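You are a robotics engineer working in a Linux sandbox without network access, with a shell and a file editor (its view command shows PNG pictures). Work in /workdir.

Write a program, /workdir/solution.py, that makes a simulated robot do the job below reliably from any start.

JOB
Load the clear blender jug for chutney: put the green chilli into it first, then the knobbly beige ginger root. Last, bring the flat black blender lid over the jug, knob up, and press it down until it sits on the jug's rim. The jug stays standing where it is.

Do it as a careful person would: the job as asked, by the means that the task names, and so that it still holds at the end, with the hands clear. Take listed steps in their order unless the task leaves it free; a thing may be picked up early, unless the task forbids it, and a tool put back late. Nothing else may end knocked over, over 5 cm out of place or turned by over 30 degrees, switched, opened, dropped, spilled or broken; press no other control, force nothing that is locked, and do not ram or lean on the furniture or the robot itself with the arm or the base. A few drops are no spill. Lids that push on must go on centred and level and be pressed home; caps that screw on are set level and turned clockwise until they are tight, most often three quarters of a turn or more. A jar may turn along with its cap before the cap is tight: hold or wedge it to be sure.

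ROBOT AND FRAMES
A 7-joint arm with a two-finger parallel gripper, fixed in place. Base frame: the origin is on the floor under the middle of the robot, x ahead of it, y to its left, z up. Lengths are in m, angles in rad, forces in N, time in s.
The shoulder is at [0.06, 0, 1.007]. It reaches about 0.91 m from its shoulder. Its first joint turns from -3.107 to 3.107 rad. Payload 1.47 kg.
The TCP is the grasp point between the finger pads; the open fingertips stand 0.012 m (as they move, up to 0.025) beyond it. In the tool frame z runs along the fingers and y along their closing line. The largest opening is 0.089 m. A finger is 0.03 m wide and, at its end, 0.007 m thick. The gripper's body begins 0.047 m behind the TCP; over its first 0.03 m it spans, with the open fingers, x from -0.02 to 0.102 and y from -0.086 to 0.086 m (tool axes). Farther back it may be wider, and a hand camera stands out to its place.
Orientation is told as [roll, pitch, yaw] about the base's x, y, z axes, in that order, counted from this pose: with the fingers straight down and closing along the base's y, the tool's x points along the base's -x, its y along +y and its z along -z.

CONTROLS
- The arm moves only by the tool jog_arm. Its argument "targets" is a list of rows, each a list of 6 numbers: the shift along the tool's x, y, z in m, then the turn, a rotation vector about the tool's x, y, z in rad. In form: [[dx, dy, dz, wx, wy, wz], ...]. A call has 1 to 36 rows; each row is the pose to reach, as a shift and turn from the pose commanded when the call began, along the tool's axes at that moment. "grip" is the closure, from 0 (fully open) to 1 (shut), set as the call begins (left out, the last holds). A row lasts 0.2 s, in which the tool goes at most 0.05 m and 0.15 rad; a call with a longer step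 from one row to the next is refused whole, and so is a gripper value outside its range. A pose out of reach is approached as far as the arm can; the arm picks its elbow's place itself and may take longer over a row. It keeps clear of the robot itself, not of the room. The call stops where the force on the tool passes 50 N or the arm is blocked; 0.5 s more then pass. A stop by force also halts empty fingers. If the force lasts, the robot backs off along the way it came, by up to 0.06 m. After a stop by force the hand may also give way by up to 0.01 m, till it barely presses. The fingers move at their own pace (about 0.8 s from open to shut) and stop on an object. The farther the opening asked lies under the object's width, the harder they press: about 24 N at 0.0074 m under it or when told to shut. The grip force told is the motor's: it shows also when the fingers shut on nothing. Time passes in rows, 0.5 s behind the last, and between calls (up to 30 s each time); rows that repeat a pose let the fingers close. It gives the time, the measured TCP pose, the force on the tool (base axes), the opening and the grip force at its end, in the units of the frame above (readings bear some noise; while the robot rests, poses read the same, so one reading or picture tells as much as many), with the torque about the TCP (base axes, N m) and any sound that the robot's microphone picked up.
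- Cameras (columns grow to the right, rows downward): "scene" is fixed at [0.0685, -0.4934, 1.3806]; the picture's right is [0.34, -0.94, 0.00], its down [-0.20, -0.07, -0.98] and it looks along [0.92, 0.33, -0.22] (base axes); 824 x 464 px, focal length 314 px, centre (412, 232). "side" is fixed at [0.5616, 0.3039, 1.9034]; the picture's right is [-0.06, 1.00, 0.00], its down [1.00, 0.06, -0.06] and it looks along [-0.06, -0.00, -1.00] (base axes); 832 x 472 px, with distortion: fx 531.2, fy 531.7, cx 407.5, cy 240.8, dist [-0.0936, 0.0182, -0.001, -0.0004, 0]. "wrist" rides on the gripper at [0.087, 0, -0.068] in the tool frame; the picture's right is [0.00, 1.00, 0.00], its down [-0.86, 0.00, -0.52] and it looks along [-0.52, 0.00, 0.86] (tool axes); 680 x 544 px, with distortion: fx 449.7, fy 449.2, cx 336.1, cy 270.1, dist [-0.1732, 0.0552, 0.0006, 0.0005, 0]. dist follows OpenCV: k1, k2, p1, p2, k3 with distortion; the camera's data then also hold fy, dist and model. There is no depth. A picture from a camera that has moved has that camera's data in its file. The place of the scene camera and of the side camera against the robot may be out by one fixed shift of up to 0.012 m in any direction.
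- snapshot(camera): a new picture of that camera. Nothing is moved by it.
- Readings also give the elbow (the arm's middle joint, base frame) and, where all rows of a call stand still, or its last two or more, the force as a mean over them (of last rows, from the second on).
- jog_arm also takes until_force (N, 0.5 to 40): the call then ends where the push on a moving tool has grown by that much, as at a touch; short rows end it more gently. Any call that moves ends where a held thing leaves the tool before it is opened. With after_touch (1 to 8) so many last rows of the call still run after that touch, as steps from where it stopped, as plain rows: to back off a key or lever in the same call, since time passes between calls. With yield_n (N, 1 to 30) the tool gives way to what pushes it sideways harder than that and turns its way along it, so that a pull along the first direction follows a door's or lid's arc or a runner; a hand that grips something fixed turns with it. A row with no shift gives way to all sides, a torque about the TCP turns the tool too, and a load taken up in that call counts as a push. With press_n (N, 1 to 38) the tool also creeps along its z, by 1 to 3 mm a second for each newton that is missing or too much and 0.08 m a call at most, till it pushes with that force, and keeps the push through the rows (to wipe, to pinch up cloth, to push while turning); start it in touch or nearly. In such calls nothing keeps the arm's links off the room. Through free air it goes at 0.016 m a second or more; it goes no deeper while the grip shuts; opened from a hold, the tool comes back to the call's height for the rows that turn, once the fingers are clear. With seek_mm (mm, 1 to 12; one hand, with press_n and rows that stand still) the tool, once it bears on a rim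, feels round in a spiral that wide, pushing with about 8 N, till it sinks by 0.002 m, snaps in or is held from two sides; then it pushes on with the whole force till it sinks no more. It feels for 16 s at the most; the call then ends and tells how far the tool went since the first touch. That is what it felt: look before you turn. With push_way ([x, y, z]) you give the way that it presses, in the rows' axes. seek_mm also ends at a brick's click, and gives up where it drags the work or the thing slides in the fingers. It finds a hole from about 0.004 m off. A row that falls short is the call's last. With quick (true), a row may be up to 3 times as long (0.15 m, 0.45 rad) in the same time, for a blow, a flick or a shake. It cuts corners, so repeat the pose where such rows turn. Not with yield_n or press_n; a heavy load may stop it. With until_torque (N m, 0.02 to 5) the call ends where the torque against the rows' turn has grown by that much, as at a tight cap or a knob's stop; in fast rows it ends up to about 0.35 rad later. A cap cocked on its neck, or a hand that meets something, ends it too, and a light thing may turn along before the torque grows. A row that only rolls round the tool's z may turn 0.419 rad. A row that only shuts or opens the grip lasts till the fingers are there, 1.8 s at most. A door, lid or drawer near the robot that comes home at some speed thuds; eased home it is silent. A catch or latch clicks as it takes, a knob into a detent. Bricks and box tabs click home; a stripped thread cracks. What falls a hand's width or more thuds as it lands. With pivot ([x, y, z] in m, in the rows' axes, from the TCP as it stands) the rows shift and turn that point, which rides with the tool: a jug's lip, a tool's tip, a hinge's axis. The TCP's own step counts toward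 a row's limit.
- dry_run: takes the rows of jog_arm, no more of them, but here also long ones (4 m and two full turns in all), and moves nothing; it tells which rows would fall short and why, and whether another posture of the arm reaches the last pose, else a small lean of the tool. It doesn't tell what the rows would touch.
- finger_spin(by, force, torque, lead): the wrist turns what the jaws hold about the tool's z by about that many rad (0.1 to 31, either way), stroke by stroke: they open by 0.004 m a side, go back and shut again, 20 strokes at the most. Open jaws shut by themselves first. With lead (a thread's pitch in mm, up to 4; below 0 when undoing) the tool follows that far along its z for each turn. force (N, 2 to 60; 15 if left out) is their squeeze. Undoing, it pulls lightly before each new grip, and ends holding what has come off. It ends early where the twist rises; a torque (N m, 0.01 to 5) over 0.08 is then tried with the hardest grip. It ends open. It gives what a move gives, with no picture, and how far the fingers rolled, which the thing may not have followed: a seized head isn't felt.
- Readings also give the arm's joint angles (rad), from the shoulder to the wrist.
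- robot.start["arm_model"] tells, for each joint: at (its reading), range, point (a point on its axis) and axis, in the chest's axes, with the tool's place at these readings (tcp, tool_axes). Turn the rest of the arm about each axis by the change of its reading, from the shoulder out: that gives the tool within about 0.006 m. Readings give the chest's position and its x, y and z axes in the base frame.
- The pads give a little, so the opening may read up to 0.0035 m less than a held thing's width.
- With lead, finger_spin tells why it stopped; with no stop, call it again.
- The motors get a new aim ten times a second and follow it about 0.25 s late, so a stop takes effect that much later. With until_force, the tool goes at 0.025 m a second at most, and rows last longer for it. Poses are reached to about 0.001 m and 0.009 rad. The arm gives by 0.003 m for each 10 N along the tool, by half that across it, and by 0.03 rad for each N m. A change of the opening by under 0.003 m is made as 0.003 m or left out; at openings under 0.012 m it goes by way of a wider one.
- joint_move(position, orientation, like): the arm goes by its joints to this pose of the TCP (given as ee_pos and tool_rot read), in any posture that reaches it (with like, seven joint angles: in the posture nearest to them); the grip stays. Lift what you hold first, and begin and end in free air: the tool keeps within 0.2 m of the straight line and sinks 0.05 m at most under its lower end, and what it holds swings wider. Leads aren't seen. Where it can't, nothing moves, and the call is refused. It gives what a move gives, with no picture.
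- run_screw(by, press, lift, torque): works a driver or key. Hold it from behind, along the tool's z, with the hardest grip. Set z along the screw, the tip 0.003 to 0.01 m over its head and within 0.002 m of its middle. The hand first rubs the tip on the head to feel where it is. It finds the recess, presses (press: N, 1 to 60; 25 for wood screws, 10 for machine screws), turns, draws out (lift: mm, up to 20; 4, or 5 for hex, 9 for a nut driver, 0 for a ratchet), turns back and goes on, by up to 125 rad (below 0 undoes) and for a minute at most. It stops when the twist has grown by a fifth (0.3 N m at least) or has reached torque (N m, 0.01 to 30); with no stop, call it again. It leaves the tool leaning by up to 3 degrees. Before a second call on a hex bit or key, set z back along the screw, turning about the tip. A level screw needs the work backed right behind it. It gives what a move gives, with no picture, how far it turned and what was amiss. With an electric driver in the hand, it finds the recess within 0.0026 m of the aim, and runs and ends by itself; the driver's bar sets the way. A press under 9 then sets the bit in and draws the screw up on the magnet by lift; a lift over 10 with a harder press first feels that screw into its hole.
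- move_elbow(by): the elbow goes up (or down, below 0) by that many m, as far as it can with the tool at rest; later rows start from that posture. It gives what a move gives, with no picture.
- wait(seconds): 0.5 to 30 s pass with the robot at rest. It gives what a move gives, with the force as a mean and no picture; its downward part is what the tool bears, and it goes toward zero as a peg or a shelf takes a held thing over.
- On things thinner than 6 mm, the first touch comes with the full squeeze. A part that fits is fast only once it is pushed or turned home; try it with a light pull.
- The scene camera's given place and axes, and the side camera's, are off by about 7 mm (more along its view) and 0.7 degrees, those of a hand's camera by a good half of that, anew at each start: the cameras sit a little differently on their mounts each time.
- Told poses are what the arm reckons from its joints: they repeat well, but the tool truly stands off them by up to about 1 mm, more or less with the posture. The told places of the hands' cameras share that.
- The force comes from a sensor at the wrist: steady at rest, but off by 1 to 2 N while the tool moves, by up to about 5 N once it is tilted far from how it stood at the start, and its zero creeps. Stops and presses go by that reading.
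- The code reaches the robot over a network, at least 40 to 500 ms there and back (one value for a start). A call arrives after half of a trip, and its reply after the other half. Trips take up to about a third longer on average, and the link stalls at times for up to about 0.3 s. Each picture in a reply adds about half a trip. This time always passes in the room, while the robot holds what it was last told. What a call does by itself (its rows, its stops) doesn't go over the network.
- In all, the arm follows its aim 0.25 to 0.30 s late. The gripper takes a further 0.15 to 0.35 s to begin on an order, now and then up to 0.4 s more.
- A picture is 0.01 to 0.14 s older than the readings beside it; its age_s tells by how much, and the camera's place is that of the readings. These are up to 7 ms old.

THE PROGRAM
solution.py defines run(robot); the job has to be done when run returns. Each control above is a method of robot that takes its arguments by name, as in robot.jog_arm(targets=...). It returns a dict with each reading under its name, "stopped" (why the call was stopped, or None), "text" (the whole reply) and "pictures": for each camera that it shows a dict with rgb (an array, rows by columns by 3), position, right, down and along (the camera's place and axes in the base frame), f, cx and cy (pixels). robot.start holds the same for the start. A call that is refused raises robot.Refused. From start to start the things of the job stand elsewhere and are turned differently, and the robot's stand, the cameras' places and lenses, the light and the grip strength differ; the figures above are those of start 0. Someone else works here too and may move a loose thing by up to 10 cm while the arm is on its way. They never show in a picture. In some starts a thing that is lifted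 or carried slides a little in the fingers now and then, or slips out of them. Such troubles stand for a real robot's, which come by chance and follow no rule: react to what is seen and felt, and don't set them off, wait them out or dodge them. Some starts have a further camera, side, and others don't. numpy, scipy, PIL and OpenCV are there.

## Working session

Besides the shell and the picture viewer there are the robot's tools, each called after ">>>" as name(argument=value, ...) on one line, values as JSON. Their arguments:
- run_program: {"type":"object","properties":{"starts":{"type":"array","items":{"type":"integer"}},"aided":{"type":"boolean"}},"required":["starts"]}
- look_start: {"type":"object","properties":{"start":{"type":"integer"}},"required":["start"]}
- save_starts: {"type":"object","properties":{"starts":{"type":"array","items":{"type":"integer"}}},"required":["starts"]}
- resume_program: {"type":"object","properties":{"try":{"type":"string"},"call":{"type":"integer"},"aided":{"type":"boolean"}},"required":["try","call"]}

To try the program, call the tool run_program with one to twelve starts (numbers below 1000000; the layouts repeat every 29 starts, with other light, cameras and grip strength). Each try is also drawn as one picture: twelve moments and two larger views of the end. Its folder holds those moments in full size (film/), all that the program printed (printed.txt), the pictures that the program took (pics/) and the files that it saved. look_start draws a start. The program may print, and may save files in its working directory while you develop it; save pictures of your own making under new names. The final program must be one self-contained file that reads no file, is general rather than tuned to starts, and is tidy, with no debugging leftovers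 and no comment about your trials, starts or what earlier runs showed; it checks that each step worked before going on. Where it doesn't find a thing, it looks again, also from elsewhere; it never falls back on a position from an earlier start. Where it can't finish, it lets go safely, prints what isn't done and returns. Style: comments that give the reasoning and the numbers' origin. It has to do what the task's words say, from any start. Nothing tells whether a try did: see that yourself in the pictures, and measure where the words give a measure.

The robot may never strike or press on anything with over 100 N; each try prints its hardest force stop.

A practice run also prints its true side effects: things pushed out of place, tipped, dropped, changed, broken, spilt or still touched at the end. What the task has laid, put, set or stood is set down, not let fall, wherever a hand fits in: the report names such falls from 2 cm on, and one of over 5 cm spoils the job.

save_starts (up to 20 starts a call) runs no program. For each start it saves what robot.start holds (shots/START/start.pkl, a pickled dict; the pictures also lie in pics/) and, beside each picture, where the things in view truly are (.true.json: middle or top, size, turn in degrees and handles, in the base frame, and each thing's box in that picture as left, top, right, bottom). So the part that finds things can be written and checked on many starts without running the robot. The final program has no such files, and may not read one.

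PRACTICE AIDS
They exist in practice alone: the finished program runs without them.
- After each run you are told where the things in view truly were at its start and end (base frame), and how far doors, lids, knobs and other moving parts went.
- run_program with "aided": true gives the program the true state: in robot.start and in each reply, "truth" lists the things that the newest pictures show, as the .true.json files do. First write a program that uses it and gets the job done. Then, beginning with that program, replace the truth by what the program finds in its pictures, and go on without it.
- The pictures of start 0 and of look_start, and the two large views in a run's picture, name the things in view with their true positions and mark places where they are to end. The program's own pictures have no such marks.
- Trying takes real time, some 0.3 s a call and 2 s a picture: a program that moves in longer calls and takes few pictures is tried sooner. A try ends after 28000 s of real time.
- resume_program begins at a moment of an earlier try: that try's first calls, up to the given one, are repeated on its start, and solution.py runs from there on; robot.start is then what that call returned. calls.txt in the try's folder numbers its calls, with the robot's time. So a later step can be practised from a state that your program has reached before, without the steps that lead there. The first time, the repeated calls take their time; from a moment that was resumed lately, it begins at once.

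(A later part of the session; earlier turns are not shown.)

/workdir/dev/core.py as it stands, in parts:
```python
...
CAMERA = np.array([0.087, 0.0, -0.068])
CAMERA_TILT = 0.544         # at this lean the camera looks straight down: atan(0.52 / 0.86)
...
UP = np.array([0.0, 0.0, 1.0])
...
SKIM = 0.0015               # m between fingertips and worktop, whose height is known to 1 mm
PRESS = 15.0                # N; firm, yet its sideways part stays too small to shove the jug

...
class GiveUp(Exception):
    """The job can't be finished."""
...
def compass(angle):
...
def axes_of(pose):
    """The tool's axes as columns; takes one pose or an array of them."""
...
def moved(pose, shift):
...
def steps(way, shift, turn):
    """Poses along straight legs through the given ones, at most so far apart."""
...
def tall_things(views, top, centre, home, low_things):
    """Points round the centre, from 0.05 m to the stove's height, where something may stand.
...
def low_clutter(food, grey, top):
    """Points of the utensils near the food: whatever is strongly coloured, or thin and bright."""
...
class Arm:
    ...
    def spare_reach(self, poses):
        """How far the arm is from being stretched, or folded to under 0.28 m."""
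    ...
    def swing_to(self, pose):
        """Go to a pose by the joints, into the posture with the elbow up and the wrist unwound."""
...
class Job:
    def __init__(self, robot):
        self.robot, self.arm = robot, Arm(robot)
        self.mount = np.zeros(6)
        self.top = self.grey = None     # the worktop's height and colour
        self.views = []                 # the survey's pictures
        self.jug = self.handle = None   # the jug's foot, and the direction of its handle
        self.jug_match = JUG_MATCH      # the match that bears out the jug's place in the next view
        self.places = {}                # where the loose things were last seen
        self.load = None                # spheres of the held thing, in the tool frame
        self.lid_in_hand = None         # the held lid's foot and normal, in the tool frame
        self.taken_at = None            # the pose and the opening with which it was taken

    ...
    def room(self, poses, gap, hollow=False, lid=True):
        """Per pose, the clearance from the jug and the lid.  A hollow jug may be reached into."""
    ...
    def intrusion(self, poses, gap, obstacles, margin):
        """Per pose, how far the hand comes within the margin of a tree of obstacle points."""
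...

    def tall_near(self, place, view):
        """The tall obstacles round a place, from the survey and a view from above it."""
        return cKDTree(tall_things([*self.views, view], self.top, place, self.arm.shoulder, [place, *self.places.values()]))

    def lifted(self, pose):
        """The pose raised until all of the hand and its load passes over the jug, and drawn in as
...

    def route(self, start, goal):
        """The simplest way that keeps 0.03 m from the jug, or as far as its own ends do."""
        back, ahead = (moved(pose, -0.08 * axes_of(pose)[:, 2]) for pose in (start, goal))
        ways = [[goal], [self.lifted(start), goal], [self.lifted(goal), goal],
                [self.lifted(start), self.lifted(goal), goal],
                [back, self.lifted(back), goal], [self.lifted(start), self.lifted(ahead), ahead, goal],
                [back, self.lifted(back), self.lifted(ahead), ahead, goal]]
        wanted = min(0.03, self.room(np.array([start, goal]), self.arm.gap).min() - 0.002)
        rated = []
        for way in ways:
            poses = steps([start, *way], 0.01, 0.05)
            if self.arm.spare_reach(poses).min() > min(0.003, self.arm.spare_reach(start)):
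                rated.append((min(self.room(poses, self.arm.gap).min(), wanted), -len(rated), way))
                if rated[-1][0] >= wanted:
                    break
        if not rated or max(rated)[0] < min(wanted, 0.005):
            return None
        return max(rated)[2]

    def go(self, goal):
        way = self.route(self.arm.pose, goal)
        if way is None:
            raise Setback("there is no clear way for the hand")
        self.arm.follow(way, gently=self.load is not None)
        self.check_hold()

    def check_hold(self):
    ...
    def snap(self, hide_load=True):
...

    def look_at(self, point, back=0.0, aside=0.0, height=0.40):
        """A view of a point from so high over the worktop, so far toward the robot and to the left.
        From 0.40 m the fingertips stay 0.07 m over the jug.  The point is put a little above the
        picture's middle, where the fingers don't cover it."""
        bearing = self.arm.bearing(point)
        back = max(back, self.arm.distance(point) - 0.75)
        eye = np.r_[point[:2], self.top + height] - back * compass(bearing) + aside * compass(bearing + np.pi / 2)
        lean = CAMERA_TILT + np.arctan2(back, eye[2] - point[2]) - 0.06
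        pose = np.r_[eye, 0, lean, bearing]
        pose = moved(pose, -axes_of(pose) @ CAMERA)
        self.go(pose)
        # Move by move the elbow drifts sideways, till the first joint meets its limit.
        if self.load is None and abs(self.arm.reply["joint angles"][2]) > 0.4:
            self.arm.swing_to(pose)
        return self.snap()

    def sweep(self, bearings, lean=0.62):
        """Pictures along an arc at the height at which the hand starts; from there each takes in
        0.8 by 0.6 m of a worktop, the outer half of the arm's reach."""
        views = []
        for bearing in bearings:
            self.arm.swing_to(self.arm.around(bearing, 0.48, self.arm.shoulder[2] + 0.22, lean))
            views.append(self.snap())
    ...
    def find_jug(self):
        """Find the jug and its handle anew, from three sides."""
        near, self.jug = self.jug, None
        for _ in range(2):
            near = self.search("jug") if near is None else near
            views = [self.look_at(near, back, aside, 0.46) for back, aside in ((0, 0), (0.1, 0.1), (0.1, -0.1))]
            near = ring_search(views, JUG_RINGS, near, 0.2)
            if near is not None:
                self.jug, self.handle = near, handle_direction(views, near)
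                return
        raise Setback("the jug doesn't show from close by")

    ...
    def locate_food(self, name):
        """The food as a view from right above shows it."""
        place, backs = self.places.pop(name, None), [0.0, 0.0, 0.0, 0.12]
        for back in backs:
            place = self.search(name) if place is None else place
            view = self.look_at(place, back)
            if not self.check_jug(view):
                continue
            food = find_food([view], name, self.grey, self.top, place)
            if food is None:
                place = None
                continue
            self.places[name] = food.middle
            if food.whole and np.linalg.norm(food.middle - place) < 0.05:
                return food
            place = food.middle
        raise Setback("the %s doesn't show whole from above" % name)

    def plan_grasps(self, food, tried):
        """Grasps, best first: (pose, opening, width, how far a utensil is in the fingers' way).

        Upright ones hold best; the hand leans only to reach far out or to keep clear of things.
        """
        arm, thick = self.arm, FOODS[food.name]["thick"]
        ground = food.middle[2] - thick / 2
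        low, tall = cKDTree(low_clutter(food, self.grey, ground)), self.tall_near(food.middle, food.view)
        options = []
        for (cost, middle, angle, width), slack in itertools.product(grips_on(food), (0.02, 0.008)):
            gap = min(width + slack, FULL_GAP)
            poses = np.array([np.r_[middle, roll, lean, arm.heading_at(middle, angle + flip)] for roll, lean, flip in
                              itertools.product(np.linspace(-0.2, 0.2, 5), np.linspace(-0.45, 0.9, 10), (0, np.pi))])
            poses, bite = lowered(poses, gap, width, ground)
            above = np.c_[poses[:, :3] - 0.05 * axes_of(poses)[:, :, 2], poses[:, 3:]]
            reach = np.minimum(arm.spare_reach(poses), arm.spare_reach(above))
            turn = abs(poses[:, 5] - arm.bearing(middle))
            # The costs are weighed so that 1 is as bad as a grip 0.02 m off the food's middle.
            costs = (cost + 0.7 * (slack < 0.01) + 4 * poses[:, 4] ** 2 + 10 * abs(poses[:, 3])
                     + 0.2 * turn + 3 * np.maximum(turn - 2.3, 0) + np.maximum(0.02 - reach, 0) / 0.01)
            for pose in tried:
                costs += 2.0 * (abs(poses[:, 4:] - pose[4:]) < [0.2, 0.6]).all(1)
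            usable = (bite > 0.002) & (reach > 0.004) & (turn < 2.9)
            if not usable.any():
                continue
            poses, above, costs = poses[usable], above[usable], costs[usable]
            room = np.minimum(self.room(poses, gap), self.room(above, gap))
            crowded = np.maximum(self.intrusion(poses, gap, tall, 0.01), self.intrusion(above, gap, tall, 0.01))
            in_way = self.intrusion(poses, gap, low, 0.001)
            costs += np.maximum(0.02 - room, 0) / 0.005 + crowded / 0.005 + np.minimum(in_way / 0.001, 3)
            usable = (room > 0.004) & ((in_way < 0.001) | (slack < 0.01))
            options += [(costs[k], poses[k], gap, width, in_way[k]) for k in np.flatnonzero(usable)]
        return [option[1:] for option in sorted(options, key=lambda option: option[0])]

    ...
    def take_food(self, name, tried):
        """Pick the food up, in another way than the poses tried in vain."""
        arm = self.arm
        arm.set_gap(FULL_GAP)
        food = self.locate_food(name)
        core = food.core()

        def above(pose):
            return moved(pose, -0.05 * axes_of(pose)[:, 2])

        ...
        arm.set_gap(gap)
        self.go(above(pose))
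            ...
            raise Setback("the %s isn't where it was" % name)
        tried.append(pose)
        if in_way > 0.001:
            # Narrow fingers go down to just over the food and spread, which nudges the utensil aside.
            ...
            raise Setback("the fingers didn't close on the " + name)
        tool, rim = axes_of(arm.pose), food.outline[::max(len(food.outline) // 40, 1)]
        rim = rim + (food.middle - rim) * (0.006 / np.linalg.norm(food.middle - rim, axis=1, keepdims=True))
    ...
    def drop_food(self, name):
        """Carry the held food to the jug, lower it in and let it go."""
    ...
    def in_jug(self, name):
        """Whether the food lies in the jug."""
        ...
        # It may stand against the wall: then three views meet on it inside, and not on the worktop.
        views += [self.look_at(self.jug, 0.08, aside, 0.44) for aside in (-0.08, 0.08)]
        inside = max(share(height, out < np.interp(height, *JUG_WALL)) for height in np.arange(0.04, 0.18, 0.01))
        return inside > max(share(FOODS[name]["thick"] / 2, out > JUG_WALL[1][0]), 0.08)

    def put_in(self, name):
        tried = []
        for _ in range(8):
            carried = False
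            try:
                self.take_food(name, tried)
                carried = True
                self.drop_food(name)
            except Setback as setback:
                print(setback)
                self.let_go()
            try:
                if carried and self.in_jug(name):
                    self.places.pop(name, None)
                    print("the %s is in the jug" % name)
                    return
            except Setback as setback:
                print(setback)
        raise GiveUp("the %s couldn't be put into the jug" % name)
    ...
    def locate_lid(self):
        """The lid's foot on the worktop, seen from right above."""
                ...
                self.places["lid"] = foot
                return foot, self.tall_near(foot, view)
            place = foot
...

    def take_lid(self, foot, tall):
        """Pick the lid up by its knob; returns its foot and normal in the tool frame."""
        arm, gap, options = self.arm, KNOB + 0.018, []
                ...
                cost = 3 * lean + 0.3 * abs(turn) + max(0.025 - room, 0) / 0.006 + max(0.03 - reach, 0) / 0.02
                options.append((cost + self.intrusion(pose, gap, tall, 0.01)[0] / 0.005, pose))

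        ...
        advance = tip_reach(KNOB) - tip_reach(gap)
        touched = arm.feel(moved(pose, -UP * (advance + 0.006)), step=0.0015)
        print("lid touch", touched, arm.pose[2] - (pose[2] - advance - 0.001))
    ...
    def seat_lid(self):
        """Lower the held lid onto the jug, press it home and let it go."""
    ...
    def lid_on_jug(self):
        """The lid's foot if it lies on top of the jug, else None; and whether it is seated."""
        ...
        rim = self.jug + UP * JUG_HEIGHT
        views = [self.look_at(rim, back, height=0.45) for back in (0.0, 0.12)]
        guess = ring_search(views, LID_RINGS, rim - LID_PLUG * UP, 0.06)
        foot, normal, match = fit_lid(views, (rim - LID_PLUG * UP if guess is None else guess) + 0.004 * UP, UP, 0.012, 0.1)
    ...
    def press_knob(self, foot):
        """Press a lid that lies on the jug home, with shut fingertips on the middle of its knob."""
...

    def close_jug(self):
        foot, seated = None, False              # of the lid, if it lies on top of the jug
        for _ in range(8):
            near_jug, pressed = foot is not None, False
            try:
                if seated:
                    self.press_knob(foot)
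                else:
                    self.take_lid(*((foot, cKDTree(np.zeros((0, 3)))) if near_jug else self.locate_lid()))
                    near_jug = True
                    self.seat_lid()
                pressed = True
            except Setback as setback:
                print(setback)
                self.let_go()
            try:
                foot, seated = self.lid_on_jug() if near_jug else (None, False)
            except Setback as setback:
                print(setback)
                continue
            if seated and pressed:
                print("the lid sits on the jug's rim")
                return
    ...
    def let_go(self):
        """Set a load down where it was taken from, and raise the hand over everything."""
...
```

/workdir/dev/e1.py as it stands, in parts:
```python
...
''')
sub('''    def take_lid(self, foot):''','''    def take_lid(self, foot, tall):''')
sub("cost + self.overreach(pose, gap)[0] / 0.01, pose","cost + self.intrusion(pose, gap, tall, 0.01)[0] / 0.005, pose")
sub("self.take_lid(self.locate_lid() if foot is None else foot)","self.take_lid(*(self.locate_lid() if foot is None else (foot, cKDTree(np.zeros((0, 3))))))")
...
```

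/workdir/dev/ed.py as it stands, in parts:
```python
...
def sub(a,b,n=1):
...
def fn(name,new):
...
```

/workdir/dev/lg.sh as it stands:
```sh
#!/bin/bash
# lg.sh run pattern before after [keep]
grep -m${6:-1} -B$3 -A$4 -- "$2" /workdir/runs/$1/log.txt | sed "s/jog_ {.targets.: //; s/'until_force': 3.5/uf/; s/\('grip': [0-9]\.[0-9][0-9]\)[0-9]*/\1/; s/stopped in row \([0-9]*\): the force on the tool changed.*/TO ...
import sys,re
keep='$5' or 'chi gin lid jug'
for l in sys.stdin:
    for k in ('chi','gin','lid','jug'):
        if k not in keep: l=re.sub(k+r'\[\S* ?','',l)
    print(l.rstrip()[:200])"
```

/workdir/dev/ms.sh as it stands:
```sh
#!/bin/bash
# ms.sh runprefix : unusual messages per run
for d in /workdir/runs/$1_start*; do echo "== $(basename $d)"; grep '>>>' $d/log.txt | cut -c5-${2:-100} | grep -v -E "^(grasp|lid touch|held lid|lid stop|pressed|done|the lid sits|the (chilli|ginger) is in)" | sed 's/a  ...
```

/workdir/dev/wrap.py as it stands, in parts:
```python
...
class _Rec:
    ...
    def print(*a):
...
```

```bash
cd /workdir && grep -h "lid touch" runs/018*/log.txt | tr '\n' ' '; echo; dev/lg.sh 018_start10 "didn't come down" 7 0 "lid" 1;  dev/lg.sh 018_start24 "no clear way" 14 16 "lid"| grep -v "snap *$"; dev/lg.sh 018_start19 "no clear way" 16 8 "lid"| grep -v "snap *$"
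```

```text
>>> lid touch False -0.002990516940704069 >>> lid touch False -0.0030905169407037247 >>> lid touch False -0.0028905169407023035 >>> lid touch False -0.0030905169407039468 >>> lid touch True -0.00289051694070408 >>> lid touch True -0.0029591645991888793 >>> lid touch False -0.0032591645991902896 >>> lid touch True -0.002559164599187369 >>> lid touch True -0.002339537502209388 >>> lid touch True -0.002739537502210676 >>> lid touch True -0.0022125728267592404 >>> lid touch True -0.0029452308526507487 >>> lid touch False -0.00285771780302968 >>> lid touch False -0.002957717803029891 >>> lid touch True -0.002957717803028781 
65 1,'grip': 0.23} 126.7 [0.6234,0.0644,1.1008] [0.003,0.485,-3.027] F[0.1,0.1,0.3] gap 0.0679 q[0.5,-0.1,-0.4,1.9,-0.0,0.8,0.0]
66 7} 128.9 [0.6673,0.0685,0.9027] [-0.003,0.098,-3.028] F[0.3,-0.2,0.4] gap 0.0679 q[0.4,0.5,-0.4,1.6,0.2,1.0,-0.1]
67 snap   lid[0.666,0.068,0.819]/-163.0/0
68 2} 130.6 [0.6659,0.0674,0.8679] [0.002,0.103,-3.03] F[-0.1,0.0,-0.3] gap 0.0679 q[0.4,0.5,-0.4,1.7,0.2,0.9,-0.1]
69 17,uf} 134.9 [0.6673,0.0688,0.8453] [-0.002,0.098,-3.03] F[-0.6,0.1,2.7] gap 0.0679 q[0.4,0.6,-0.4,1.7,0.3,0.8,-0.2]
>>> lid touch False -0.002990516940704069
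70 3} 136.4 [0.6664,0.0673,0.9015] [-0.004,0.102,-3.03] F[0.1,-0.1,-0.1] gap 0.0679 q[0.4,0.5,-0.4,1.6,0.2,0.9,-0.1]
>>> the fingers didn't come down beside the lid's knob
100 6} 206.2 [0.4904,0.3239,1.0646] [-0.001,0.101,-2.499] F[-0.3,0.0,-0.7] gap 0.052 q[0.4,0.1,0.3,1.6,-0.0,1.3,0.0]
101 snap   lid[0.49,0.323,1.035]/-115.0/0
>>> held lid [0.4917 0.3238 1.0177] [0.001 0.003 1.   ] 0.79 [-0.0037  0.0009  0.0468]
102 2} 208.7 [0.4902,0.3245,1.059] [-0.002,0.103,-2.499] F[-0.2,0.0,-1.2] gap 0.052 q[0.4,0.1,0.3,1.7,-0.0,1.3,0.0]
103 14,uf} 212.0 [0.4908,0.3243,1.0425] [0.004,0.1,-2.499] F[-0.1,-0.3,0.9] gap 0.052 q[0.4,0.1,0.3,1.7,-0.0,1.2,0.0] TOUCH r12
>>> lid stop True [ 0.00064868 -0.00025155  0.00201019]
104 8,'press_n': 15.0} 214.6 [0.4908,0.3245,1.0419] [0.004,0.115,-2.498] F[-1.0,-1.3,14.1] gap 0.052 q[0.4,0.1,0.3,1.7,-0.0,1.2,0.0]
>>> pressed [ 6.48682064e-04 -5.15544619e-05  1.41018979e-03] [-1.0, -1.3, 14.1]
105 1,'grip': 0.23} 216.6 [0.4913,0.3245,1.0419] [0.004,0.115,-2.496] F[-0.2,0.1,-0.2] gap 0.068 q[0.4,0.1,0.3,1.7,-0.0,1.2,0.0]
106 3} 218.2 [0.4901,0.3246,1.0709] [0.005,0.103,-2.496] F[-0.1,0.0,-0.2] gap 0.068 q[0.4,0.1,0.3,1.6,-0.0,1.3,0.0]
107 2} 219.5 [0.4917,0.3246,1.0819] [0.01,0.11,-2.496] F[-0.2,0.0,-0.3] gap 0.068 q[0.4,0.1,0.3,1.6,-0.0,1.3,0.0]
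108 1,'grip': 0.0} 221.1 [0.4916,0.325,1.0819] [0.007,0.113,-2.496] F[-0.1,-0.2,0.0] gap 0.0888 q[0.4,0.1,0.3,1.6,-0.0,1.3,0.0]
109 5} 223.1 [0.4554,0.2963,1.1501] [-0.003,0.485,-2.498] F[-0.1,0.4,-0.1] gap 0.0888 q[0.4,-0.3,0.2,2.0,0.1,1.0,-0.1]
110 snap   lid[0.491,0.324,1.012]/-115.0/0
>>> there is no clear way for the hand
111 1,'grip': 0.0} 224.9 [0.4555,0.2964,1.1501] [-0.003,0.485,-2.498] F[-0.1,0.4,-0.1] gap 0.0888 q[0.4,-0.3,0.2,2.0,0.1,1.0,-0.1]
112 3} 226.4 [0.4556,0.2969,1.0994] [0.002,0.485,-2.496] F[-0.1,0.1,-0.3] gap 0.0888 q[0.4,-0.3,0.2,2.2,0.1,0.8,-0.1]
113 snap   lid[0.491,0.324,1.012]/-115.0/0
>>> the jug may have been moved
114 2} 228.8 [0.4557,0.2968,1.0998] [0.002,0.487,-2.496] F[-0.1,0.4,-0.2] gap 0.0888 q[0.4,-0.3,0.2,2.2,0.1,0.8,-0.1]
115 3} 230.4 [0.4548,0.2978,1.1596] [0.002,0.484,-2.496] F[-0.4,0.1,-0.2] gap 0.0888 q[0.4,-0.3,0.2,2.0,0.1,1.0,-0.1]
116 snap   lid[0.491,0.324,1.012]/-115.0/0
117 5} 233.3 [0.3335,0.3301,1.1529] [-0.004,0.695,-2.501] F[-0.1,0.3,-0.1] gap 0.0888 q[0.5,-0.7,0.4,2.4,0.2,0.8,0.1]
118 snap   lid[0.491,0.324,1.012]/-115.0/0
119 6} 236.4 [0.4542,0.1704,1.1537] [0.002,0.7,-2.496] F[-0.4,0.2,0.2] gap 0.0888 q[0.5,-0.6,-0.1,2.4,0.2,0.7,-0.4]
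120 snap   lid[0.491,0.324,1.012]/-115.0/0
>>> looking for the jug
121 2} 238.8 [0.454,0.1706,1.1537] [0.002,0.7,-2.496] F[-0.3,0.2,0.1] gap 0.0888 q[0.5,-0.6,-0.1,2.4,0.2,0.7,-0.4]
122 join  240.7 [0.5308,-0.0956,1.227] [0.0,0.62,2.939] F[-0.3,0.1,-0.2] gap 0.0888 q[-0.2,-0.4,-0.0,1.9,-0.0,1.0,0.0]
123 snap   lid[0.491,0.324,1.012]/-115.0/0
124 join  243.0 [0.5304,0.096,1.2266] [0.0,0.62,-2.939] F[0.3,-0.1,-0.3] gap 0.0888 q[0.2,-0.4,0.0,1.9,0.0,1.0,-0.0]
89 30} 153.4 [0.2783,0.2934,1.0871] [0.0,0.096,-2.215] F[0.8,0.4,-1.7] gap 0.0512 q[0.6,-0.5,0.3,2.2,0.1,1.4,-0.1]
90 snap   lid[0.279,0.294,1.056]/123.0/0
91 6} 155.4 [0.3442,0.3817,1.0653] [0.0,0.096,-2.215] F[0.3,0.0,-1.6] gap 0.0508 q[0.5,-0.1,0.4,1.9,0.0,1.3,-0.0]
92 snap   lid[0.345,0.382,1.034]/126.0/0
>>> held lid [0.3443 0.381  1.0159] [ 0.016 -0.004  1.   ] 0.74 [-0.0052  0.0005  0.0491]
93 2} 156.9 [0.3465,0.3832,1.0615] [0.0,0.096,-2.206] F[0.3,0.8,-1.3] gap 0.0508 q[0.5,-0.1,0.4,1.9,0.0,1.2,-0.0]
94 14,uf} 159.9 [0.3463,0.3837,1.0431] [-0.001,0.096,-2.206] F[0.8,0.3,-0.3] gap 0.0508 q[0.5,-0.1,0.4,1.9,0.0,1.2,-0.0] TOUCH r12
>>> lid stop True [ 5.24807055e-04  2.54255511e-04 -9.04105124e-05]
95 8,'press_n': 15.0} 162.1 [0.3466,0.3841,1.043] [-0.002,0.107,-2.208] F[-1.6,-2.6,15.4] gap 0.0508 q[0.5,-0.1,0.4,1.9,0.0,1.2,-0.0]
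>>> pressed [ 0.00082481  0.00065426 -0.00019041] [-1.6, -2.6, 15.4]
96 1,'grip': 0.23} 163.7 [0.3468,0.3842,1.043] [0.0,0.107,-2.21] F[0.6,0.6,-0.5] gap 0.0676 q[0.5,-0.1,0.4,1.9,0.0,1.2,-0.0]
97 3} 164.9 [0.3461,0.3842,1.0721] [0.0,0.098,-2.21] F[0.5,0.5,-0.5] gap 0.068 q[0.5,-0.1,0.4,1.9,0.0,1.3,-0.0]
98 2} 165.9 [0.3473,0.3836,1.0829] [0.0,0.107,-2.21] F[0.2,0.7,-0.8] gap 0.068 q[0.5,-0.1,0.4,1.8,0.0,1.3,-0.0]
99 1,'grip': 0.0} 167.2 [0.3473,0.3836,1.0829] [0.0,0.107,-2.21] F[0.4,0.5,-0.8] gap 0.0888 q[0.5,-0.1,0.4,1.8,0.0,1.3,-0.0]
100 5} 168.8 [0.3177,0.3468,1.1505] [0.003,0.484,-2.211] F[0.8,1.9,-0.4] gap 0.0888 q[0.6,-0.5,0.3,2.2,0.2,1.0,-0.2]
101 snap   lid[0.347,0.385,1.012]/126.0/0
>>> there is no clear way for the hand
102 1,'grip': 0.0} 169.7 [0.3179,0.347,1.1504] [0.003,0.484,-2.211] F[0.8,1.9,-0.5] gap 0.0888 q[0.6,-0.5,0.3,2.2,0.2,1.0,-0.2]
103 3} 170.9 [0.3182,0.3461,1.0998] [0.003,0.484,-2.211] F[0.8,1.7,-0.5] gap 0.0888 q[0.6,-0.6,0.3,2.3,0.2,0.9,-0.2]
104 snap   lid[0.347,0.385,1.012]/126.0/0
>>> the jug may have been moved
105 2} 172.3 [0.3183,0.346,1.0999] [0.003,0.484,-2.211] F[0.6,1.8,-0.3] gap 0.0888 q[0.6,-0.6,0.3,2.3,0.2,0.9,-0.2]
106 3} 173.5 [0.3196,0.3461,1.16] [-0.005,0.485,-2.215] F[0.6,1.9,-0.7] gap 0.0888 q[0.6,-0.5,0.3,2.1,0.2,1.0,-0.2]
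107 snap   lid[0.347,0.385,1.012]/126.0/0
108 5} 175.2 [0.192,0.3445,1.1526] [-0.002,0.698,-2.217] F[0.5,2.5,-0.1] gap 0.0888 q[0.7,-1.0,0.4,2.5,0.3,0.9,0.0]
```

```bash
cd /workdir && dev/lg.sh 018_start19 "load slipped" 14 8 "chi gin"| grep -v "snap *$" | cut -c1-150;  grep -E "grasp|left the tool|^>>> the" runs/018_start23/log.txt | cut -c1-150 | grep -v "^>>> a move"; for r in 018_start12 018_start18; do grep -B3 "^[0-9].*left the tool" runs/$r/log.txt | cut -c1-130; done
```

```text
40 snap   chi[0.355,0.387,0.851]/-168.0/152 gin[0.18,0.449,0.814]/-106.0/0
>>> the chilli is in the jug
41 1,'grip': 0.0} 76.2 [0.3196,0.3473,1.14] [-0.003,0.483,-2.217] F[0.2,1.8,-0.6] gap 0.0888 q[1.3,-0.5,-0.3,2.2,-0.2,1.0,0.2]
42 6} 78.0 [0.1675,0.4018,1.0998] [0.0,0.482,-1.831] F[0.4,1.4,-0.2] gap 0.0888 q[1.5,-0.6,-0.2,2.4,-0.1,0.9,0.1]
43 snap   chi[0.355,0.387,0.851]/-168.0/152 gin[0.18,0.449,0.814]/-106.0/0
44 dry_ {'targets': 6} every row is in reach
>>> grasp [ 0.179  0.446  0.823  0.    -0.15   1.429] 0.0879 0.0679 0.0
45 1,'grip': 0.01} 80.3 [0.1679,0.4018,1.1003] [0.0,0.484,-1.833] F[0.6,1.5,-0.2] gap 0.0888 q[1.5,-0.6,-0.2,2.4,-0.1,0.9,0.1]
46 13} 83.5 [0.1798,0.453,0.8731] [0.0,-0.152,-1.71] F[0.0,-0.4,0.1] gap 0.0888 q[1.6,0.2,-0.3,2.0,0.0,1.0,-0.2]
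47 snap   chi[0.355,0.387,0.851]/-168.0/152 gin[0.18,0.449,0.814]/-106.0/0
48 17,uf} 87.6 [0.1794,0.4467,0.8233] [0.0,-0.15,-1.714] F[0.6,-0.2,-0.4] gap 0.0888 q[1.6,0.3,-0.3,2.1,0.1,0.9,-0.2]
49 snap   chi[0.355,0.387,0.851]/-168.0/152 gin[0.18,0.449,0.814]/-106.0/0
50 1,'grip': 1.0} 89.7 [0.1795,0.4468,0.8234] [0.0,-0.148,-1.719] F[0.2,-0.1,-0.1] gap 0.0656 q[1.6,0.3,-0.3,2.1,0.1,0.9,-0.2]
51 3} 90.9 [0.1795,0.4535,0.8731] [0.0,-0.152,-1.71] F[0.4,-0.2,-0.9] gap 0.0644 q[1.6,0.2,-0.2,2.0,0.0,1.0,-0.1]
>>> the load slipped out of the fingers
52 wait {'seconds': 1.0} 92.4 [0.1795,0.4534,0.8732] [0.0,-0.152,-1.71] F[0.5,-0.7,-0.7] gap 0.0 q[1.6,0.2,-0.2,2.0,0.0,1.0,-0.1]
53 1,'grip': 0.0} 94.2 [0.1795,0.4534,0.8732] [0.0,-0.152,-1.71] F[0.4,-0.6,-1.0] gap 0.0888 q[1.6,0.2,-0.2,2.0,0.0,1.0,-0.1]
54 13} 97.4 [0.1662,0.3996,1.0997] [0.002,0.482,-1.826] F[0.3,1.8,-0.6] gap 0.0888 q[1.5,-0.6,-0.2,2.4,-0.2,0.9,0.1]
55 snap   chi[0.355,0.387,0.851]/-168.0/152 gin[0.173,0.455,0.814]/-111.0/0
56 dry_ {'targets': 5} every row is in reach
>>> grasp [ 0.172  0.455  0.826  0.    -0.45   1.349] 0.0875 0.0675 0.0
57 1,'grip': 0.01} 100.1 [0.1662,0.3998,1.0998] [0.002,0.482,-1.826] F[0.6,1.8,-0.6] gap 0.0888 q[1.5,-0.6,-0.2,2.4,-0.2,0.9,0.1]
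58 9} 102.5 [0.1771,0.4771,0.8702] [-0.002,-0.445,-1.791] F[-0.2,-0.8,-0.4] gap 0.0888 q[1.5,0.5,-0.3,1.6,0.1,1.5,-0.1]
>>> grasp [ 0.533  0.271  0.828  0.     0.    -0.457] 0.0409 0.0209 0.0
33 jog_ {'targets': 36} 70.6 [0.5319,0.2716,1.0735] [-0.005,0.002,2.688] F[0.0,0.1,-0.1] gap 0.0115 q[0.4,0.2,0.1,1.4,-0.0,1.5,1.0] stopped in row 9: 
>>> grasp [0.518 0.229 0.828 0.    0.    2.532] 0.0364 0.0164 0.0
53 jog_ {'targets': 4} 108.1 [0.5181,0.229,0.8773] [0.002,0.007,-0.616] F[-0.1,0.1,-0.5] gap 0.0104 q[0.5,0.2,-0.0,2.0,0.0,0.9,-2.1] stopped in row 4:
>>> grasp [ 0.515  0.229  0.831  0.    -0.3   -0.558] 0.0355 0.0155 0.0
>>> the chilli is in the jug
>>> grasp [ 0.17   0.52   0.825  0.    -0.15  -0.082] 0.0846 0.0646 0.0
>>> the ginger isn't where it was
>>> grasp [0.27  0.489 0.826 0.1   0.    0.515] 0.087 0.067 0.0
98 jog_ {'targets': 3} 202.1 [0.2683,0.4921,0.8751] [0.094,-0.002,-2.626] F[0.2,-0.3,-0.3] gap 0.0482 q[1.0,0.4,0.2,1.8,-0.2,1.0,0.8] stopped in row 3
>>> grasp [ 0.284  0.516  0.833 -0.2   -0.3    2.657] 0.087 0.067 0.0
110 jog_ {'targets': 3} 228.9 [0.276,0.5309,0.8783] [-0.194,-0.3,-0.491] F[0.3,-0.5,-0.2] gap 0.0 q[1.2,0.6,0.1,1.4,-0.3,1.4,-1.2] stopped in row 3: t
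>>> grasp [0.267 0.521 0.823 0.    0.    2.648] 0.0802 0.0602 0.0
>>> the ginger is in the jug
>>> the lid sits on the jug's rim
74 jog_ {'targets': 1,'grip': 1.0} 133.5 [0.6435,0.1041,0.8496] [0.007,0.094,-2.964] F[0.3,-0.1,-0.6] gap 0.0512 q[0.4,0.5,-0.3,1.
75 snap   chi[0.556,0.39,0.853]/47.0/128 jug[0.555,0.379,0.903]/-45.0/0 gin[0.519,0.383,0.853]/98.0/50 lid[0.644,0.105,0.819]/171.
>>> held lid [0.6445 0.1033 0.8032] [0.002 0.002 1.   ] 0.73 [-0.0035  0.0007  0.0463]
76 jog_ {'targets': 4} 135.7 [0.643,0.1044,0.8997] [0.009,0.096,-2.964] F[0.4,-0.1,-0.9] gap 0.0325 q[0.4,0.4,-0.3,1.7,0.1,0.9,-0.
73 jog_ {'targets': 1,'grip': 1.0} 135.3 [0.7286,0.1169,0.851] [-0.005,0.202,-2.969] F[1.0,-0.3,0.0] gap 0.0521 q[0.2,0.7,0.0,1.5,
74 snap   chi[0.627,0.319,0.853]/47.0/128 jug[0.626,0.308,0.903]/-45.0/0 gin[0.603,0.34,0.85]/-158.0/40 lid[0.73,0.118,0.82]/-51.0
>>> held lid [0.7294 0.1167 0.8027] [ 0.001 -0.003  1.   ] 0.77 [-0.0089  0.0005  0.0475]
75 jog_ {'targets': 4} 137.7 [0.7288,0.1171,0.9011] [-0.005,0.202,-2.969] F[0.9,-0.1,0.1] gap 0.0348 q[0.2,0.6,0.0,1.4,-0.0,0.9,0.
```

```bash
cd /workdir/dev && python3 - <<'E'
from ed import *
fn('look_at','''
    def look_at(self, point, back=0.0, aside=0.0, height=0.40):
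        """A view of a point from so high over the worktop, and as nearly so far toward the robot
        and to the left as the arm reaches.  From 0.40 m the fingertips stay 0.07 m over the jug.
        The point is put a little above the picture's middle, where the fingers don't cover it."""
        bearing = self.arm.bearing(point)
        for short in back + np.array(sorted(np.arange(-0.2, 0.4, 0.02), key=abs)):
            eye = np.r_[point[:2], self.top + height] - short * compass(bearing) + aside * compass(bearing + np.pi / 2)
            pose = np.r_[eye, 0, CAMERA_TILT + np.arctan2(short, eye[2] - point[2]) - 0.06, bearing]
            pose = moved(pose, -axes_of(pose) @ CAMERA)
            if self.arm.spare_reach(pose) > 0.015:
                break
        self.go(pose)
        # Move by move the elbow drifts sideways, till the first joint meets its limit.
        if self.load is None and abs(self.arm.reply["joint angles"][2]) > 0.4:
            self.arm.swing_to(pose)
        return self.snap()

    def look_round(self, point):
        """Views of a point from above and from two sides, for what one view leaves open."""
        return [self.look_at(point, back, aside, 0.46) for back, aside in ((0, 0), (0.08, 0.1), (0.08, -0.1))]
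''')
sub('''            views = [self.look_at(near, back, aside, 0.46) for back, aside in ((0, 0), (0.1, 0.1), (0.1, -0.1))]
''','''            views = self.look_round(near)
''')
sub('''        views += [self.look_at(self.jug, 0.08, aside, 0.44) for aside in (-0.08, 0.08)]
''','''        views = self.look_round(self.jug)
''')
sub('''        views = [self.look_at(rim, back, height=0.45) for back in (0.0, 0.12)]
''','''        views = self.look_round(rim)
''')
# tall tree as state
sub('''        self.places = {} ''','''        self.tall = cKDTree(np.zeros((0, 3)))   # points of tall things round the last place of work
        self.places = {} ''')
fn('tall_near','''
    def map_tall(self, place, view):
        """Map the tall things round a place, from the survey and a view from above it."""
        low_things = [place, *self.places.values()]
        self.tall = cKDTree(tall_things([*self.views, view], self.top, place, self.arm.shoulder, low_things))
''')
fn('route','''
    def route(self, start, goal):
        """The simplest way that keeps 0.03 m from the jug and, if it can, from other tall things,
        or as far as its own ends do.  None if there is no such way."""
        def clearances(poses):
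            return np.array([self.room(poses, self.arm.gap).min(),
                             0.032 - self.intrusion(poses, self.arm.gap, self.tall, 0.032).max()])

        back, ahead = (moved(pose, -0.08 * axes_of(pose)[:, 2]) for pose in (start, goal))
        ways = [[goal], [self.lifted(start), goal], [self.lifted(goal), goal],
                [self.lifted(start), self.lifted(goal), goal],
                [back, self.lifted(back), goal], [self.lifted(start), self.lifted(ahead), ahead, goal],
                [back, self.lifted(back), self.lifted(ahead), ahead, goal]]
        wanted = np.minimum(0.03, clearances(np.array([start, goal])) - 0.002)
        rated = []
        for way in ways:
            poses = steps([start, *way], 0.01, 0.05)
            if self.arm.spare_reach(poses).min() > min(0.003, self.arm.spare_reach(start)):
                clear = np.minimum(clearances(poses), wanted)
                rated.append((*clear, -len(rated), way))
                if (clear >= wanted).all():
                    break
        if not rated or max(rated)[0] < min(wanted[0], 0.005):
            return None
        return max(rated)[-1]
''')
sub('''        low, tall = cKDTree(low_clutter(food, self.grey, ground)), self.tall_near(food.middle, food.view)
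''','''        low = cKDTree(low_clutter(food, self.grey, ground))
''')
sub('''            crowded = np.maximum(self.intrusion(poses, gap, tall, 0.01), self.intrusion(above, gap, tall, 0.01))
''','''            crowded = np.maximum(*(self.intrusion(p, gap, self.tall, 0.01) for p in (poses, above)))
''')
sub('''            if food.whole and np.linalg.norm(food.middle - place) < 0.05:
                return food''','''            if food.whole and np.linalg.norm(food.middle - place) < 0.05:
                self.map_tall(food.middle, view)
                return food''')
sub('''                return foot, self.tall_near(foot, view)''','''                self.map_tall(foot, view)
                return foot''')
sub('''    def take_lid(self, foot, tall):
        """Pick the lid up by its knob; returns its foot and normal in the tool frame."""''','''    def take_lid(self, foot):
        """Pick the lid up by its knob."""''')
sub("self.intrusion(pose, gap, tall, 0.01)[0]","self.intrusion(pose, gap, self.tall, 0.01)[0]")
sub("-UP * (advance + 0.006)), step=0.0015)","-UP * (advance + 0.011)), step=0.0015)")
sub('''            for pose in tried:
                costs += 2.0 * (abs''','''            for pose, blame in tried:
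                costs += blame * (abs''')
sub('''        tried.append(pose)
''','''        tried.append((pose, 2.0))
''')
sub('''        tool, rim = axes_of(arm.pose), food.outline''','''        tried[-1] = (pose, 0.5)                 # a slip from here on says little against the pose
        tool, rim = axes_of(arm.pose), food.outline''')
sub('''"""Pick the food up, in another way than the poses tried in vain."""''','''"""Pick the food up, rather in another way than those tried in vain: (pose, its blame)."""''')
fn('put_in','''
    def put_in(self, name):
        tried, carried = [], False
        for _ in range(ATTEMPTS):
            try:
                if carried and self.in_jug(name):
                    self.places.pop(name, None)
                    print("the %s is in the jug" % name)
                    return
                carried = False
                self.take_food(name, tried)
                carried = True
                self.drop_food(name)
            except Setback as setback:
                print(setback)
                self.let_go()
        raise GiveUp("the %s couldn't be put into the jug" % name)
''')
fn('close_jug','''
    def close_jug(self):
        carried = pressed = False
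        for _ in range(ATTEMPTS):
            try:
                foot, seated = self.lid_on_jug() if carried else (None, False)
                if seated and pressed:
                    print("the lid sits on the jug's rim")
                    return
                carried, pressed = foot is not None, False
                if seated:                      # it slipped out right over the jug
                    self.press_knob(foot)
                else:
                    self.take_lid(foot if carried else self.locate_lid())
                    carried = True
                    self.seat_lid()
                pressed = True
            except Setback as setback:
                print(setback)
                self.let_go()
        raise GiveUp("the lid couldn't be seated on the jug")
''')
sub('''PRESS = 15.0 ''','''ATTEMPTS = 14               # per thing; enough even if every other carry slips
PRESS = 15.0 ''')
E
cd ..; cat dev/core.py dev/wrap.py > solution.py
```

```text
(no output)
```

>>> run_program(starts=[24,19,9,26,3,17], aided=true)

```text
start 24: the program ran to its end; ended at 194 s after 94 calls; force stops 0; side effects: none; picture: runs/019_start24/film.png
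truly, at the start (base frame, m): chilli middle [0.31, 0.376, 0.809], turned 92.0 degrees; blender jug middle [0.516, 0.323, 0.903], turned -5.0 degrees; ginger root middle [0.371, 0.609, 0.814], turned 68.0 degrees; blender lid middle [0.65, 0.131, 0.819], turned -139.0 degrees
truly, at the end (base frame, m): chilli middle [0.499, 0.332, 0.852], turned 47.0 degrees; blender jug middle [0.516, 0.323, 0.903], turned -5.0 degrees; ginger root middle [0.482, 0.298, 0.858], turned -22.0 degrees; blender lid middle [0.491, 0.325, 1.012], turned -115.0 degrees
truly, parts that move: right burner knob turns from 0 (shut) to 170 (open) degrees: 0 at the start, 0 to 0 on the way, 0 at the end; left pot cupboard door turns from 0 (shut) to 108 (open) degrees: 0 at the start, 0 to 0 on the way, 0 at the end; left burner knob turns from 0 (shut) to 170 (open) degrees: 0 at the start, 0 to 0 on the way, 0 at the end; top right drawers drawer slides from 0 (shut) to 475 (open) mm: 0 at the start, 0 to 0 on the way, 0 at the end; right pot cupboard door turns from 0 (shut) to 108 (open) degrees: 0 at the start, 0 to 0 on the way, 0 at the end
done: the chilli and the ginger are in the jug and its lid is on

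start 19: the program ran to its end; ended at 258 s after 162 calls; force stops 0; side effects: none; picture: runs/019_start19/film.png
truly, at the start (base frame, m): chilli middle [0.497, 0.242, 0.81], turned -125.0 degrees; blender jug middle [0.371, 0.378, 0.903], turned -13.0 degrees; ginger root middle [0.18, 0.449, 0.814], turned -106.0 degrees; blender lid middle [0.704, 0.006, 0.819], turned 64.0 degrees
truly, at the end (base frame, m): chilli middle [0.359, 0.39, 0.86], turned -79.0 degrees; blender jug middle [0.371, 0.378, 0.903], turned -13.0 degrees; ginger root middle [0.329, 0.389, 0.852], turned -101.0 degrees; blender lid middle [0.345, 0.383, 1.012], turned 117.0 degrees; right burner knob middle [0.575, 0.54, 0.881], turned to 0.0 degrees (shut 0.0, open 170.0)
truly, parts that move: right burner knob turns from 0 (shut) to 170 (open) degrees: 0 at the start, 0 to 0 on the way, 0 at the end; middle burner knob turns from 0 (shut) to 170 (open) degrees: 0 at the start, 0 to 0 on the way, 0 at the end; left pot cupboard door turns from 0 (shut) to 108 (open) degrees: 0 at the start, 0 to 0 on the way, 0 at the end; top right drawers drawer slides from 0 (shut) to 475 (open) mm: 0 at the start, 0 to 0 on the way, 0 at the end; second right drawers drawer slides from 0 (shut) to 475 (open) mm: 0 at the start, 0 to 0 on the way, 0 at the end; kitchen scale tare button slides from 0 (shut) to 2 (open) mm: -0 at the start, -0 to -0 on the way, -0 at the end
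done: the chilli and the ginger are in the jug and its lid is on

start 9: the program ran to its end; ended at 247 s after 146 calls; force stops 0; side effects: none; picture: runs/019_start9/film.png
truly, at the start (base frame, m): chilli middle [0.537, 0.166, 0.81], turned 124.0 degrees; blender jug middle [0.59, 0.343, 0.903], turned -45.0 degrees; ginger root middle [0.314, 0.453, 0.814], turned 160.0 degrees; blender lid middle [0.701, 0.051, 0.819], turned -179.0 degrees
truly, at the end (base frame, m): chilli middle [0.586, 0.343, 0.855], turned -168.0 degrees; blender jug middle [0.59, 0.343, 0.903], turned -45.0 degrees; ginger root middle [0.566, 0.369, 0.85], turned -152.0 degrees; blender lid middle [0.573, 0.362, 1.012], turned -160.0 degrees; tongs middle [0.771, 0.311, 0.815], turned -42.0 degrees; oil spoon middle [0.753, 0.4, 0.807], turned 127.0 degrees; right burner knob middle [0.61, 0.575, 0.881], turned to 0.0 degrees (shut 0.0, open 170.0)
truly, parts that move: right burner knob turns from 0 (shut) to 170 (open) degrees: 0 at the start, 0 to 0 on the way, 0 at the end; middle burner knob turns from 0 (shut) to 170 (open) degrees: 0 at the start, 0 to 0 on the way, 0 at the end; right pot cupboard door turns from 0 (shut) to 108 (open) degrees: 0 at the start, 0 to 0 on the way, 0 at the end; left pot cupboard door turns from 0 (shut) to 108 (open) degrees: 0 at the start, 0 to 0 on the way, 0 at the end; left burner knob turns from 0 (shut) to 170 (open) degrees: 0 at the start, 0 to 0 on the way, 0 at the end; top right drawers drawer slides from 0 (shut) to 475 (open) mm: 0 at the start, 0 to 0 on the way, 0 at the end; second right drawers drawer slides from 0 (shut) to 475 (open) mm: 0 at the start, 0 to 0 on the way, 0 at the end
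done: the chilli and the ginger are in the jug and its lid is on

start 26: the program ran to its end; ended at 227 s after 129 calls; force stops 0; side effects: none; picture: runs/019_start26/film.png
truly, at the start (base frame, m): chilli middle [0.373, 0.265, 0.81], turned 156.0 degrees; blender jug middle [0.519, 0.323, 0.903], turned -44.0 degrees; ginger root middle [0.228, 0.561, 0.814], turned 84.0 degrees; blender lid middle [0.678, 0.015, 0.819], turned 93.0 degrees
truly, at the end (base frame, m): chilli middle [0.481, 0.361, 0.858], turned -115.0 degrees; blender jug middle [0.519, 0.323, 0.903], turned -44.0 degrees; ginger root middle [0.51, 0.335, 0.847], turned 64.0 degrees; blender lid middle [0.502, 0.341, 1.012], turned 135.0 degrees; tongs middle [0.735, 0.276, 0.815], turned -42.0 degrees; right burner knob middle [0.575, 0.54, 0.881], turned to 0.0 degrees (shut 0.0, open 170.0); oil spoon middle [0.718, 0.364, 0.807], turned 127.0 degrees
truly, parts that move: right burner knob turns from 0 (shut) to 170 (open) degrees: 0 at the start, 0 to 0 on the way, 0 at the end; middle burner knob turns from 0 (shut) to 170 (open) degrees: 0 at the start, 0 to 0 on the way, 0 at the end; kitchen scale tare button slides from 0 (shut) to 2 (open) mm: -0 at the start, -0 to -0 on the way, -0 at the end
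done: the chilli and the ginger are in the jug and its lid is on

start 3: the program ran to its end; ended at 177 s after 103 calls; force stops 0; side effects: none; picture: runs/019_start3/film.png
truly, at the start (base frame, m): chilli middle [0.619, 0.282, 0.81], turned 143.0 degrees; blender jug middle [0.447, 0.398, 0.903], turned 133.0 degrees; ginger root middle [0.314, 0.58, 0.814], turned 141.0 degrees; blender lid middle [0.633, 0.117, 0.819], turned -48.0 degrees
truly, at the end (base frame, m): chilli middle [0.461, 0.395, 0.852], turned -127.0 degrees; blender jug middle [0.447, 0.398, 0.903], turned 133.0 degrees; ginger root middle [0.471, 0.366, 0.848], turned -165.0 degrees; blender lid middle [0.464, 0.38, 1.012], turned -2.0 degrees; right burner knob middle [0.574, 0.54, 0.881], turned to 0.0 degrees (shut 0.0, open 170.0); tongs middle [0.735, 0.276, 0.815], turned -42.0 degrees; oil spoon middle [0.718, 0.364, 0.807], turned 127.0 degrees
truly, parts that move: right burner knob turns from 0 (shut) to 170 (open) degrees: 0 at the start, 0 to 0 on the way, 0 at the end; middle burner knob turns from 0 (shut) to 170 (open) degrees: 0 at the start, 0 to 0 on the way, 0 at the end; spice rack drawer slides from 0 (shut) to 70 (open) mm: 0 at the start, 0 to 0 on the way, 0 at the end; left burner knob turns from 0 (shut) to 170 (open) degrees: 0 at the start, 0 to 0 on the way, 0 at the end; top right drawers drawer slides from 0 (shut) to 475 (open) mm: 0 at the start, 0 to 0 on the way, 0 at the end; right pot cupboard door turns from 0 (shut) to 108 (open) degrees: 0 at the start, 0 to 0 on the way, 0 at the end; second right drawers drawer slides from 0 (shut) to 475 (open) mm: 0 at the start, 0 to 0 on the way, 0 at the end
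done: the chilli and the ginger are in the jug and its lid is on

start 17: the program ran to its end; ended at 179 s after 97 calls; force stops 0; side effects: none; picture: runs/019_start17/film.png
truly, at the start (base frame, m): chilli middle [0.611, 0.32, 0.81], turned 40.0 degrees; blender jug middle [0.482, 0.442, 0.903], turned -134.0 degrees; ginger root middle [0.363, 0.531, 0.814], turned 160.0 degrees; blender lid middle [0.685, 0.093, 0.819], turned -67.0 degrees
truly, at the end (base frame, m): chilli middle [0.499, 0.47, 0.851], turned 71.0 degrees; blender jug middle [0.482, 0.442, 0.903], turned -134.0 degrees; ginger root middle [0.502, 0.443, 0.851], turned 20.0 degrees; blender lid middle [0.499, 0.46, 1.012], turned -29.0 degrees; right burner knob middle [0.574, 0.611, 0.881], turned to 0.0 degrees (shut 0.0, open 170.0); tongs middle [0.735, 0.347, 0.815], turned -42.0 degrees; oil spoon middle [0.718, 0.435, 0.807], turned 127.0 degrees
truly, parts that move: right burner knob turns from 0 (shut) to 170 (open) degrees: 0 at the start, 0 to 0 on the way, 0 at the end; spice rack drawer slides from 0 (shut) to 70 (open) mm: 0 at the start, 0 to 0 on the way, 0 at the end; left burner knob turns from 0 (shut) to 170 (open) degrees: 0 at the start, 0 to 0 on the way, 0 at the end
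done: the chilli and the ginger are in the jug and its lid is on
```

```bash
cd /workdir && dev/ms.sh 019
```

```text
== 019_start17
lid on jug [0.0008 0.0011 0.0005] [ 0.019 -0.006  1.   ] 0.68
== 019_start19
row 17: the held thing left the tool
row 4: the held thing left the tool
the ginger isn't where it was
row 3: the held thing left the tool
lid on jug [ 0.0001 -0.0005  0.0004] [-0.002 -0.029  1.   ] 0.71
== 019_start24
lid on jug [-0.0005 -0.0012  0.0014] [-0.02  -0.001  1.   ] 0.69
== 019_start26
the load slipped out of the fingers
row 3: the held thing left the tool
row 5: the held thing left the tool
lid on jug [0.0011 0.0007 0.0007] [ 0.011 -0.009  1.   ] 0.72
== 019_start3
the lid isn't where it was
lid on jug [0.0005 0.0013 0.0009] [ 0.024 -0.018  1.   ] 0.72
== 019_start9
the fingers didn't close on the lid's knob
row 5: the held thing left the tool
lid on jug [ 0.0001  0.0005 -0.0168] [-0.136 -0.011  0.991] 0.38
looking for the lid
lid on jug [0.0008 0.002  0.0005] [ 0.006 -0.002  1.   ] 0.75
```

```bash
cd /workdir && dev/lg.sh 019_start9 "didn't close on the lid" 10 4 "lid" | cut -c1-150; dev/lg.sh 019_start9 "^[0-9].*left the tool" 3 7 "lid" | cut -c1-150
```

```text
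68 1,'grip': 0.23} 127.5 [0.6587,0.0486,1.0999] [-0.004,0.48,-3.056] F[-0.6,-0.2,-1.7] gap 0.0675 q[-0.0,0.1,0.1,1.8,-0.0,0.8,-0.0]
69 7} 129.6 [0.7031,0.0518,0.9024] [0.005,0.105,-3.061] F[0.1,0.1,-0.7] gap 0.0675 q[0.0,0.6,0.1,1.5,-0.1,1.0,0.0]
70 snap   lid[0.701,0.051,0.819]/-179.0/0
71 2} 131.1 [0.7013,0.0501,0.868] [-0.002,0.101,-3.063] F[-0.1,-0.1,-0.6] gap 0.0675 q[0.0,0.6,0.1,1.5,-0.1,0.9,0.0]
72 20,uf} 135.5 [0.7022,0.0513,0.8455] [-0.003,0.099,-3.061] F[-0.5,-0.4,0.3] gap 0.0675 q[0.0,0.6,0.1,1.5,-0.1,0.9,0.0] TOUCH r19
>>> lid touch True -0.002642913033168437
73 2} 136.6 [0.7019,0.0514,0.8494] [-0.002,0.101,-3.061] F[0.0,-0.2,-0.5] gap 0.0675 q[0.0,0.6,0.1,1.5,-0.1,0.9,0.0]
74 1,'grip': 1.0} 138.5 [0.7018,0.0512,0.8505] [0.0,0.098,-3.063] F[-0.1,-0.2,1.2] gap 0.0 q[0.0,0.6,0.1,1.5,-0.1,0.9,0.0]
75 1,'grip': 0.23} 140.5 [0.7019,0.0519,0.8497] [0.0,0.098,-3.063] F[-0.2,-0.2,-0.6] gap 0.068 q[0.0,0.6,0.1,1.5,-0.1,0.9,0.0]
76 3} 141.8 [0.7016,0.0499,0.9028] [0.0,0.098,-3.063] F[-0.3,0.0,-0.5] gap 0.068 q[0.0,0.6,0.1,1.5,-0.1,1.0,0.0]
>>> the fingers didn't close on the lid's knob
77 wait {'seconds': 1.0} 143.4 [0.7016,0.0499,0.9026] [0.0,0.098,-3.063] F[-0.2,0.0,-0.4] gap 0.068 q[0.0,0.6,0.1,1.5,-0.1,1.0,0.0]
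78 1,'grip': 0.0} 144.9 [0.7016,0.0499,0.9026] [0.0,0.098,-3.063] F[-0.3,-0.1,-0.5] gap 0.0888 q[0.0,0.6,0.1,1.5,-0.1,1.0,0.0]
79 7} 147.1 [0.6567,0.0487,1.1004] [0.005,0.485,-3.058] F[-0.7,-0.2,-1.7] gap 0.0888 q[-0.0,0.0,0.1,1.8,-0.0,0.8,0.0]
80 snap   lid[0.667,0.134,0.819]/-179.0/0
91 snap   lid[0.667,0.133,0.819]/-179.0/0
>>> held lid [0.6677 0.1328 0.8018] [-0.002 -0.005  1.   ] 0.75 [-0.0046  0.001   0.0476]
92 4} 165.3 [0.6669,0.1333,0.8995] [0.0,0.1,-2.922] F[0.0,0.0,-1.2] gap 0.0507 q[0.1,0.5,0.2,1.6,-0.1,1.0,0.1]
93 19} 166.9 [0.6666,0.1339,0.9989] [0.0,0.098,-2.922] F[-0.3,0.0,-1.2] gap 0.0263 q[0.1,0.4,0.2,1.4,-0.1,1.2,0.0] stopped in row 5: the held thing le
>>> a move was stopped: stopped in row 5: the held thing left the tool; the commanded pose is now the measured one
94 wait {'seconds': 1.0} 168.6 [0.6669,0.1339,0.9994] [0.0,0.101,-2.923] F[0.1,0.2,-0.4] gap 0.0 q[0.1,0.4,0.2,1.4,-0.1,1.2,0.0]
95 1,'grip': 0.0} 170.5 [0.6669,0.1339,0.9993] [0.0,0.101,-2.923] F[0.1,0.1,-0.3] gap 0.0888 q[0.1,0.4,0.2,1.4,-0.1,1.2,0.0]
96 9} 173.0 [0.5348,0.3351,1.16] [0.002,0.486,-2.524] F[-0.6,-0.1,-1.8] gap 0.0888 q[0.3,-0.0,0.3,1.7,0.0,1.0,-0.0]
97 snap   lid[0.667,0.128,0.819]/164.0/0
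98 4} 174.9 [0.4388,0.3893,1.1511] [-0.002,0.78,-2.527] F[-1.1,-0.2,-3.0] gap 0.0888 q[0.3,-0.3,0.5,2.2,0.0,0.5,0.2]
99 join  176.3 [0.4387,0.3892,1.1507] [-0.006,0.787,-2.529] F[-0.8,-0.5,-3.3] gap 0.0888 q[0.7,-0.3,0.1,2.2,-0.2,0.5,0.4]
```

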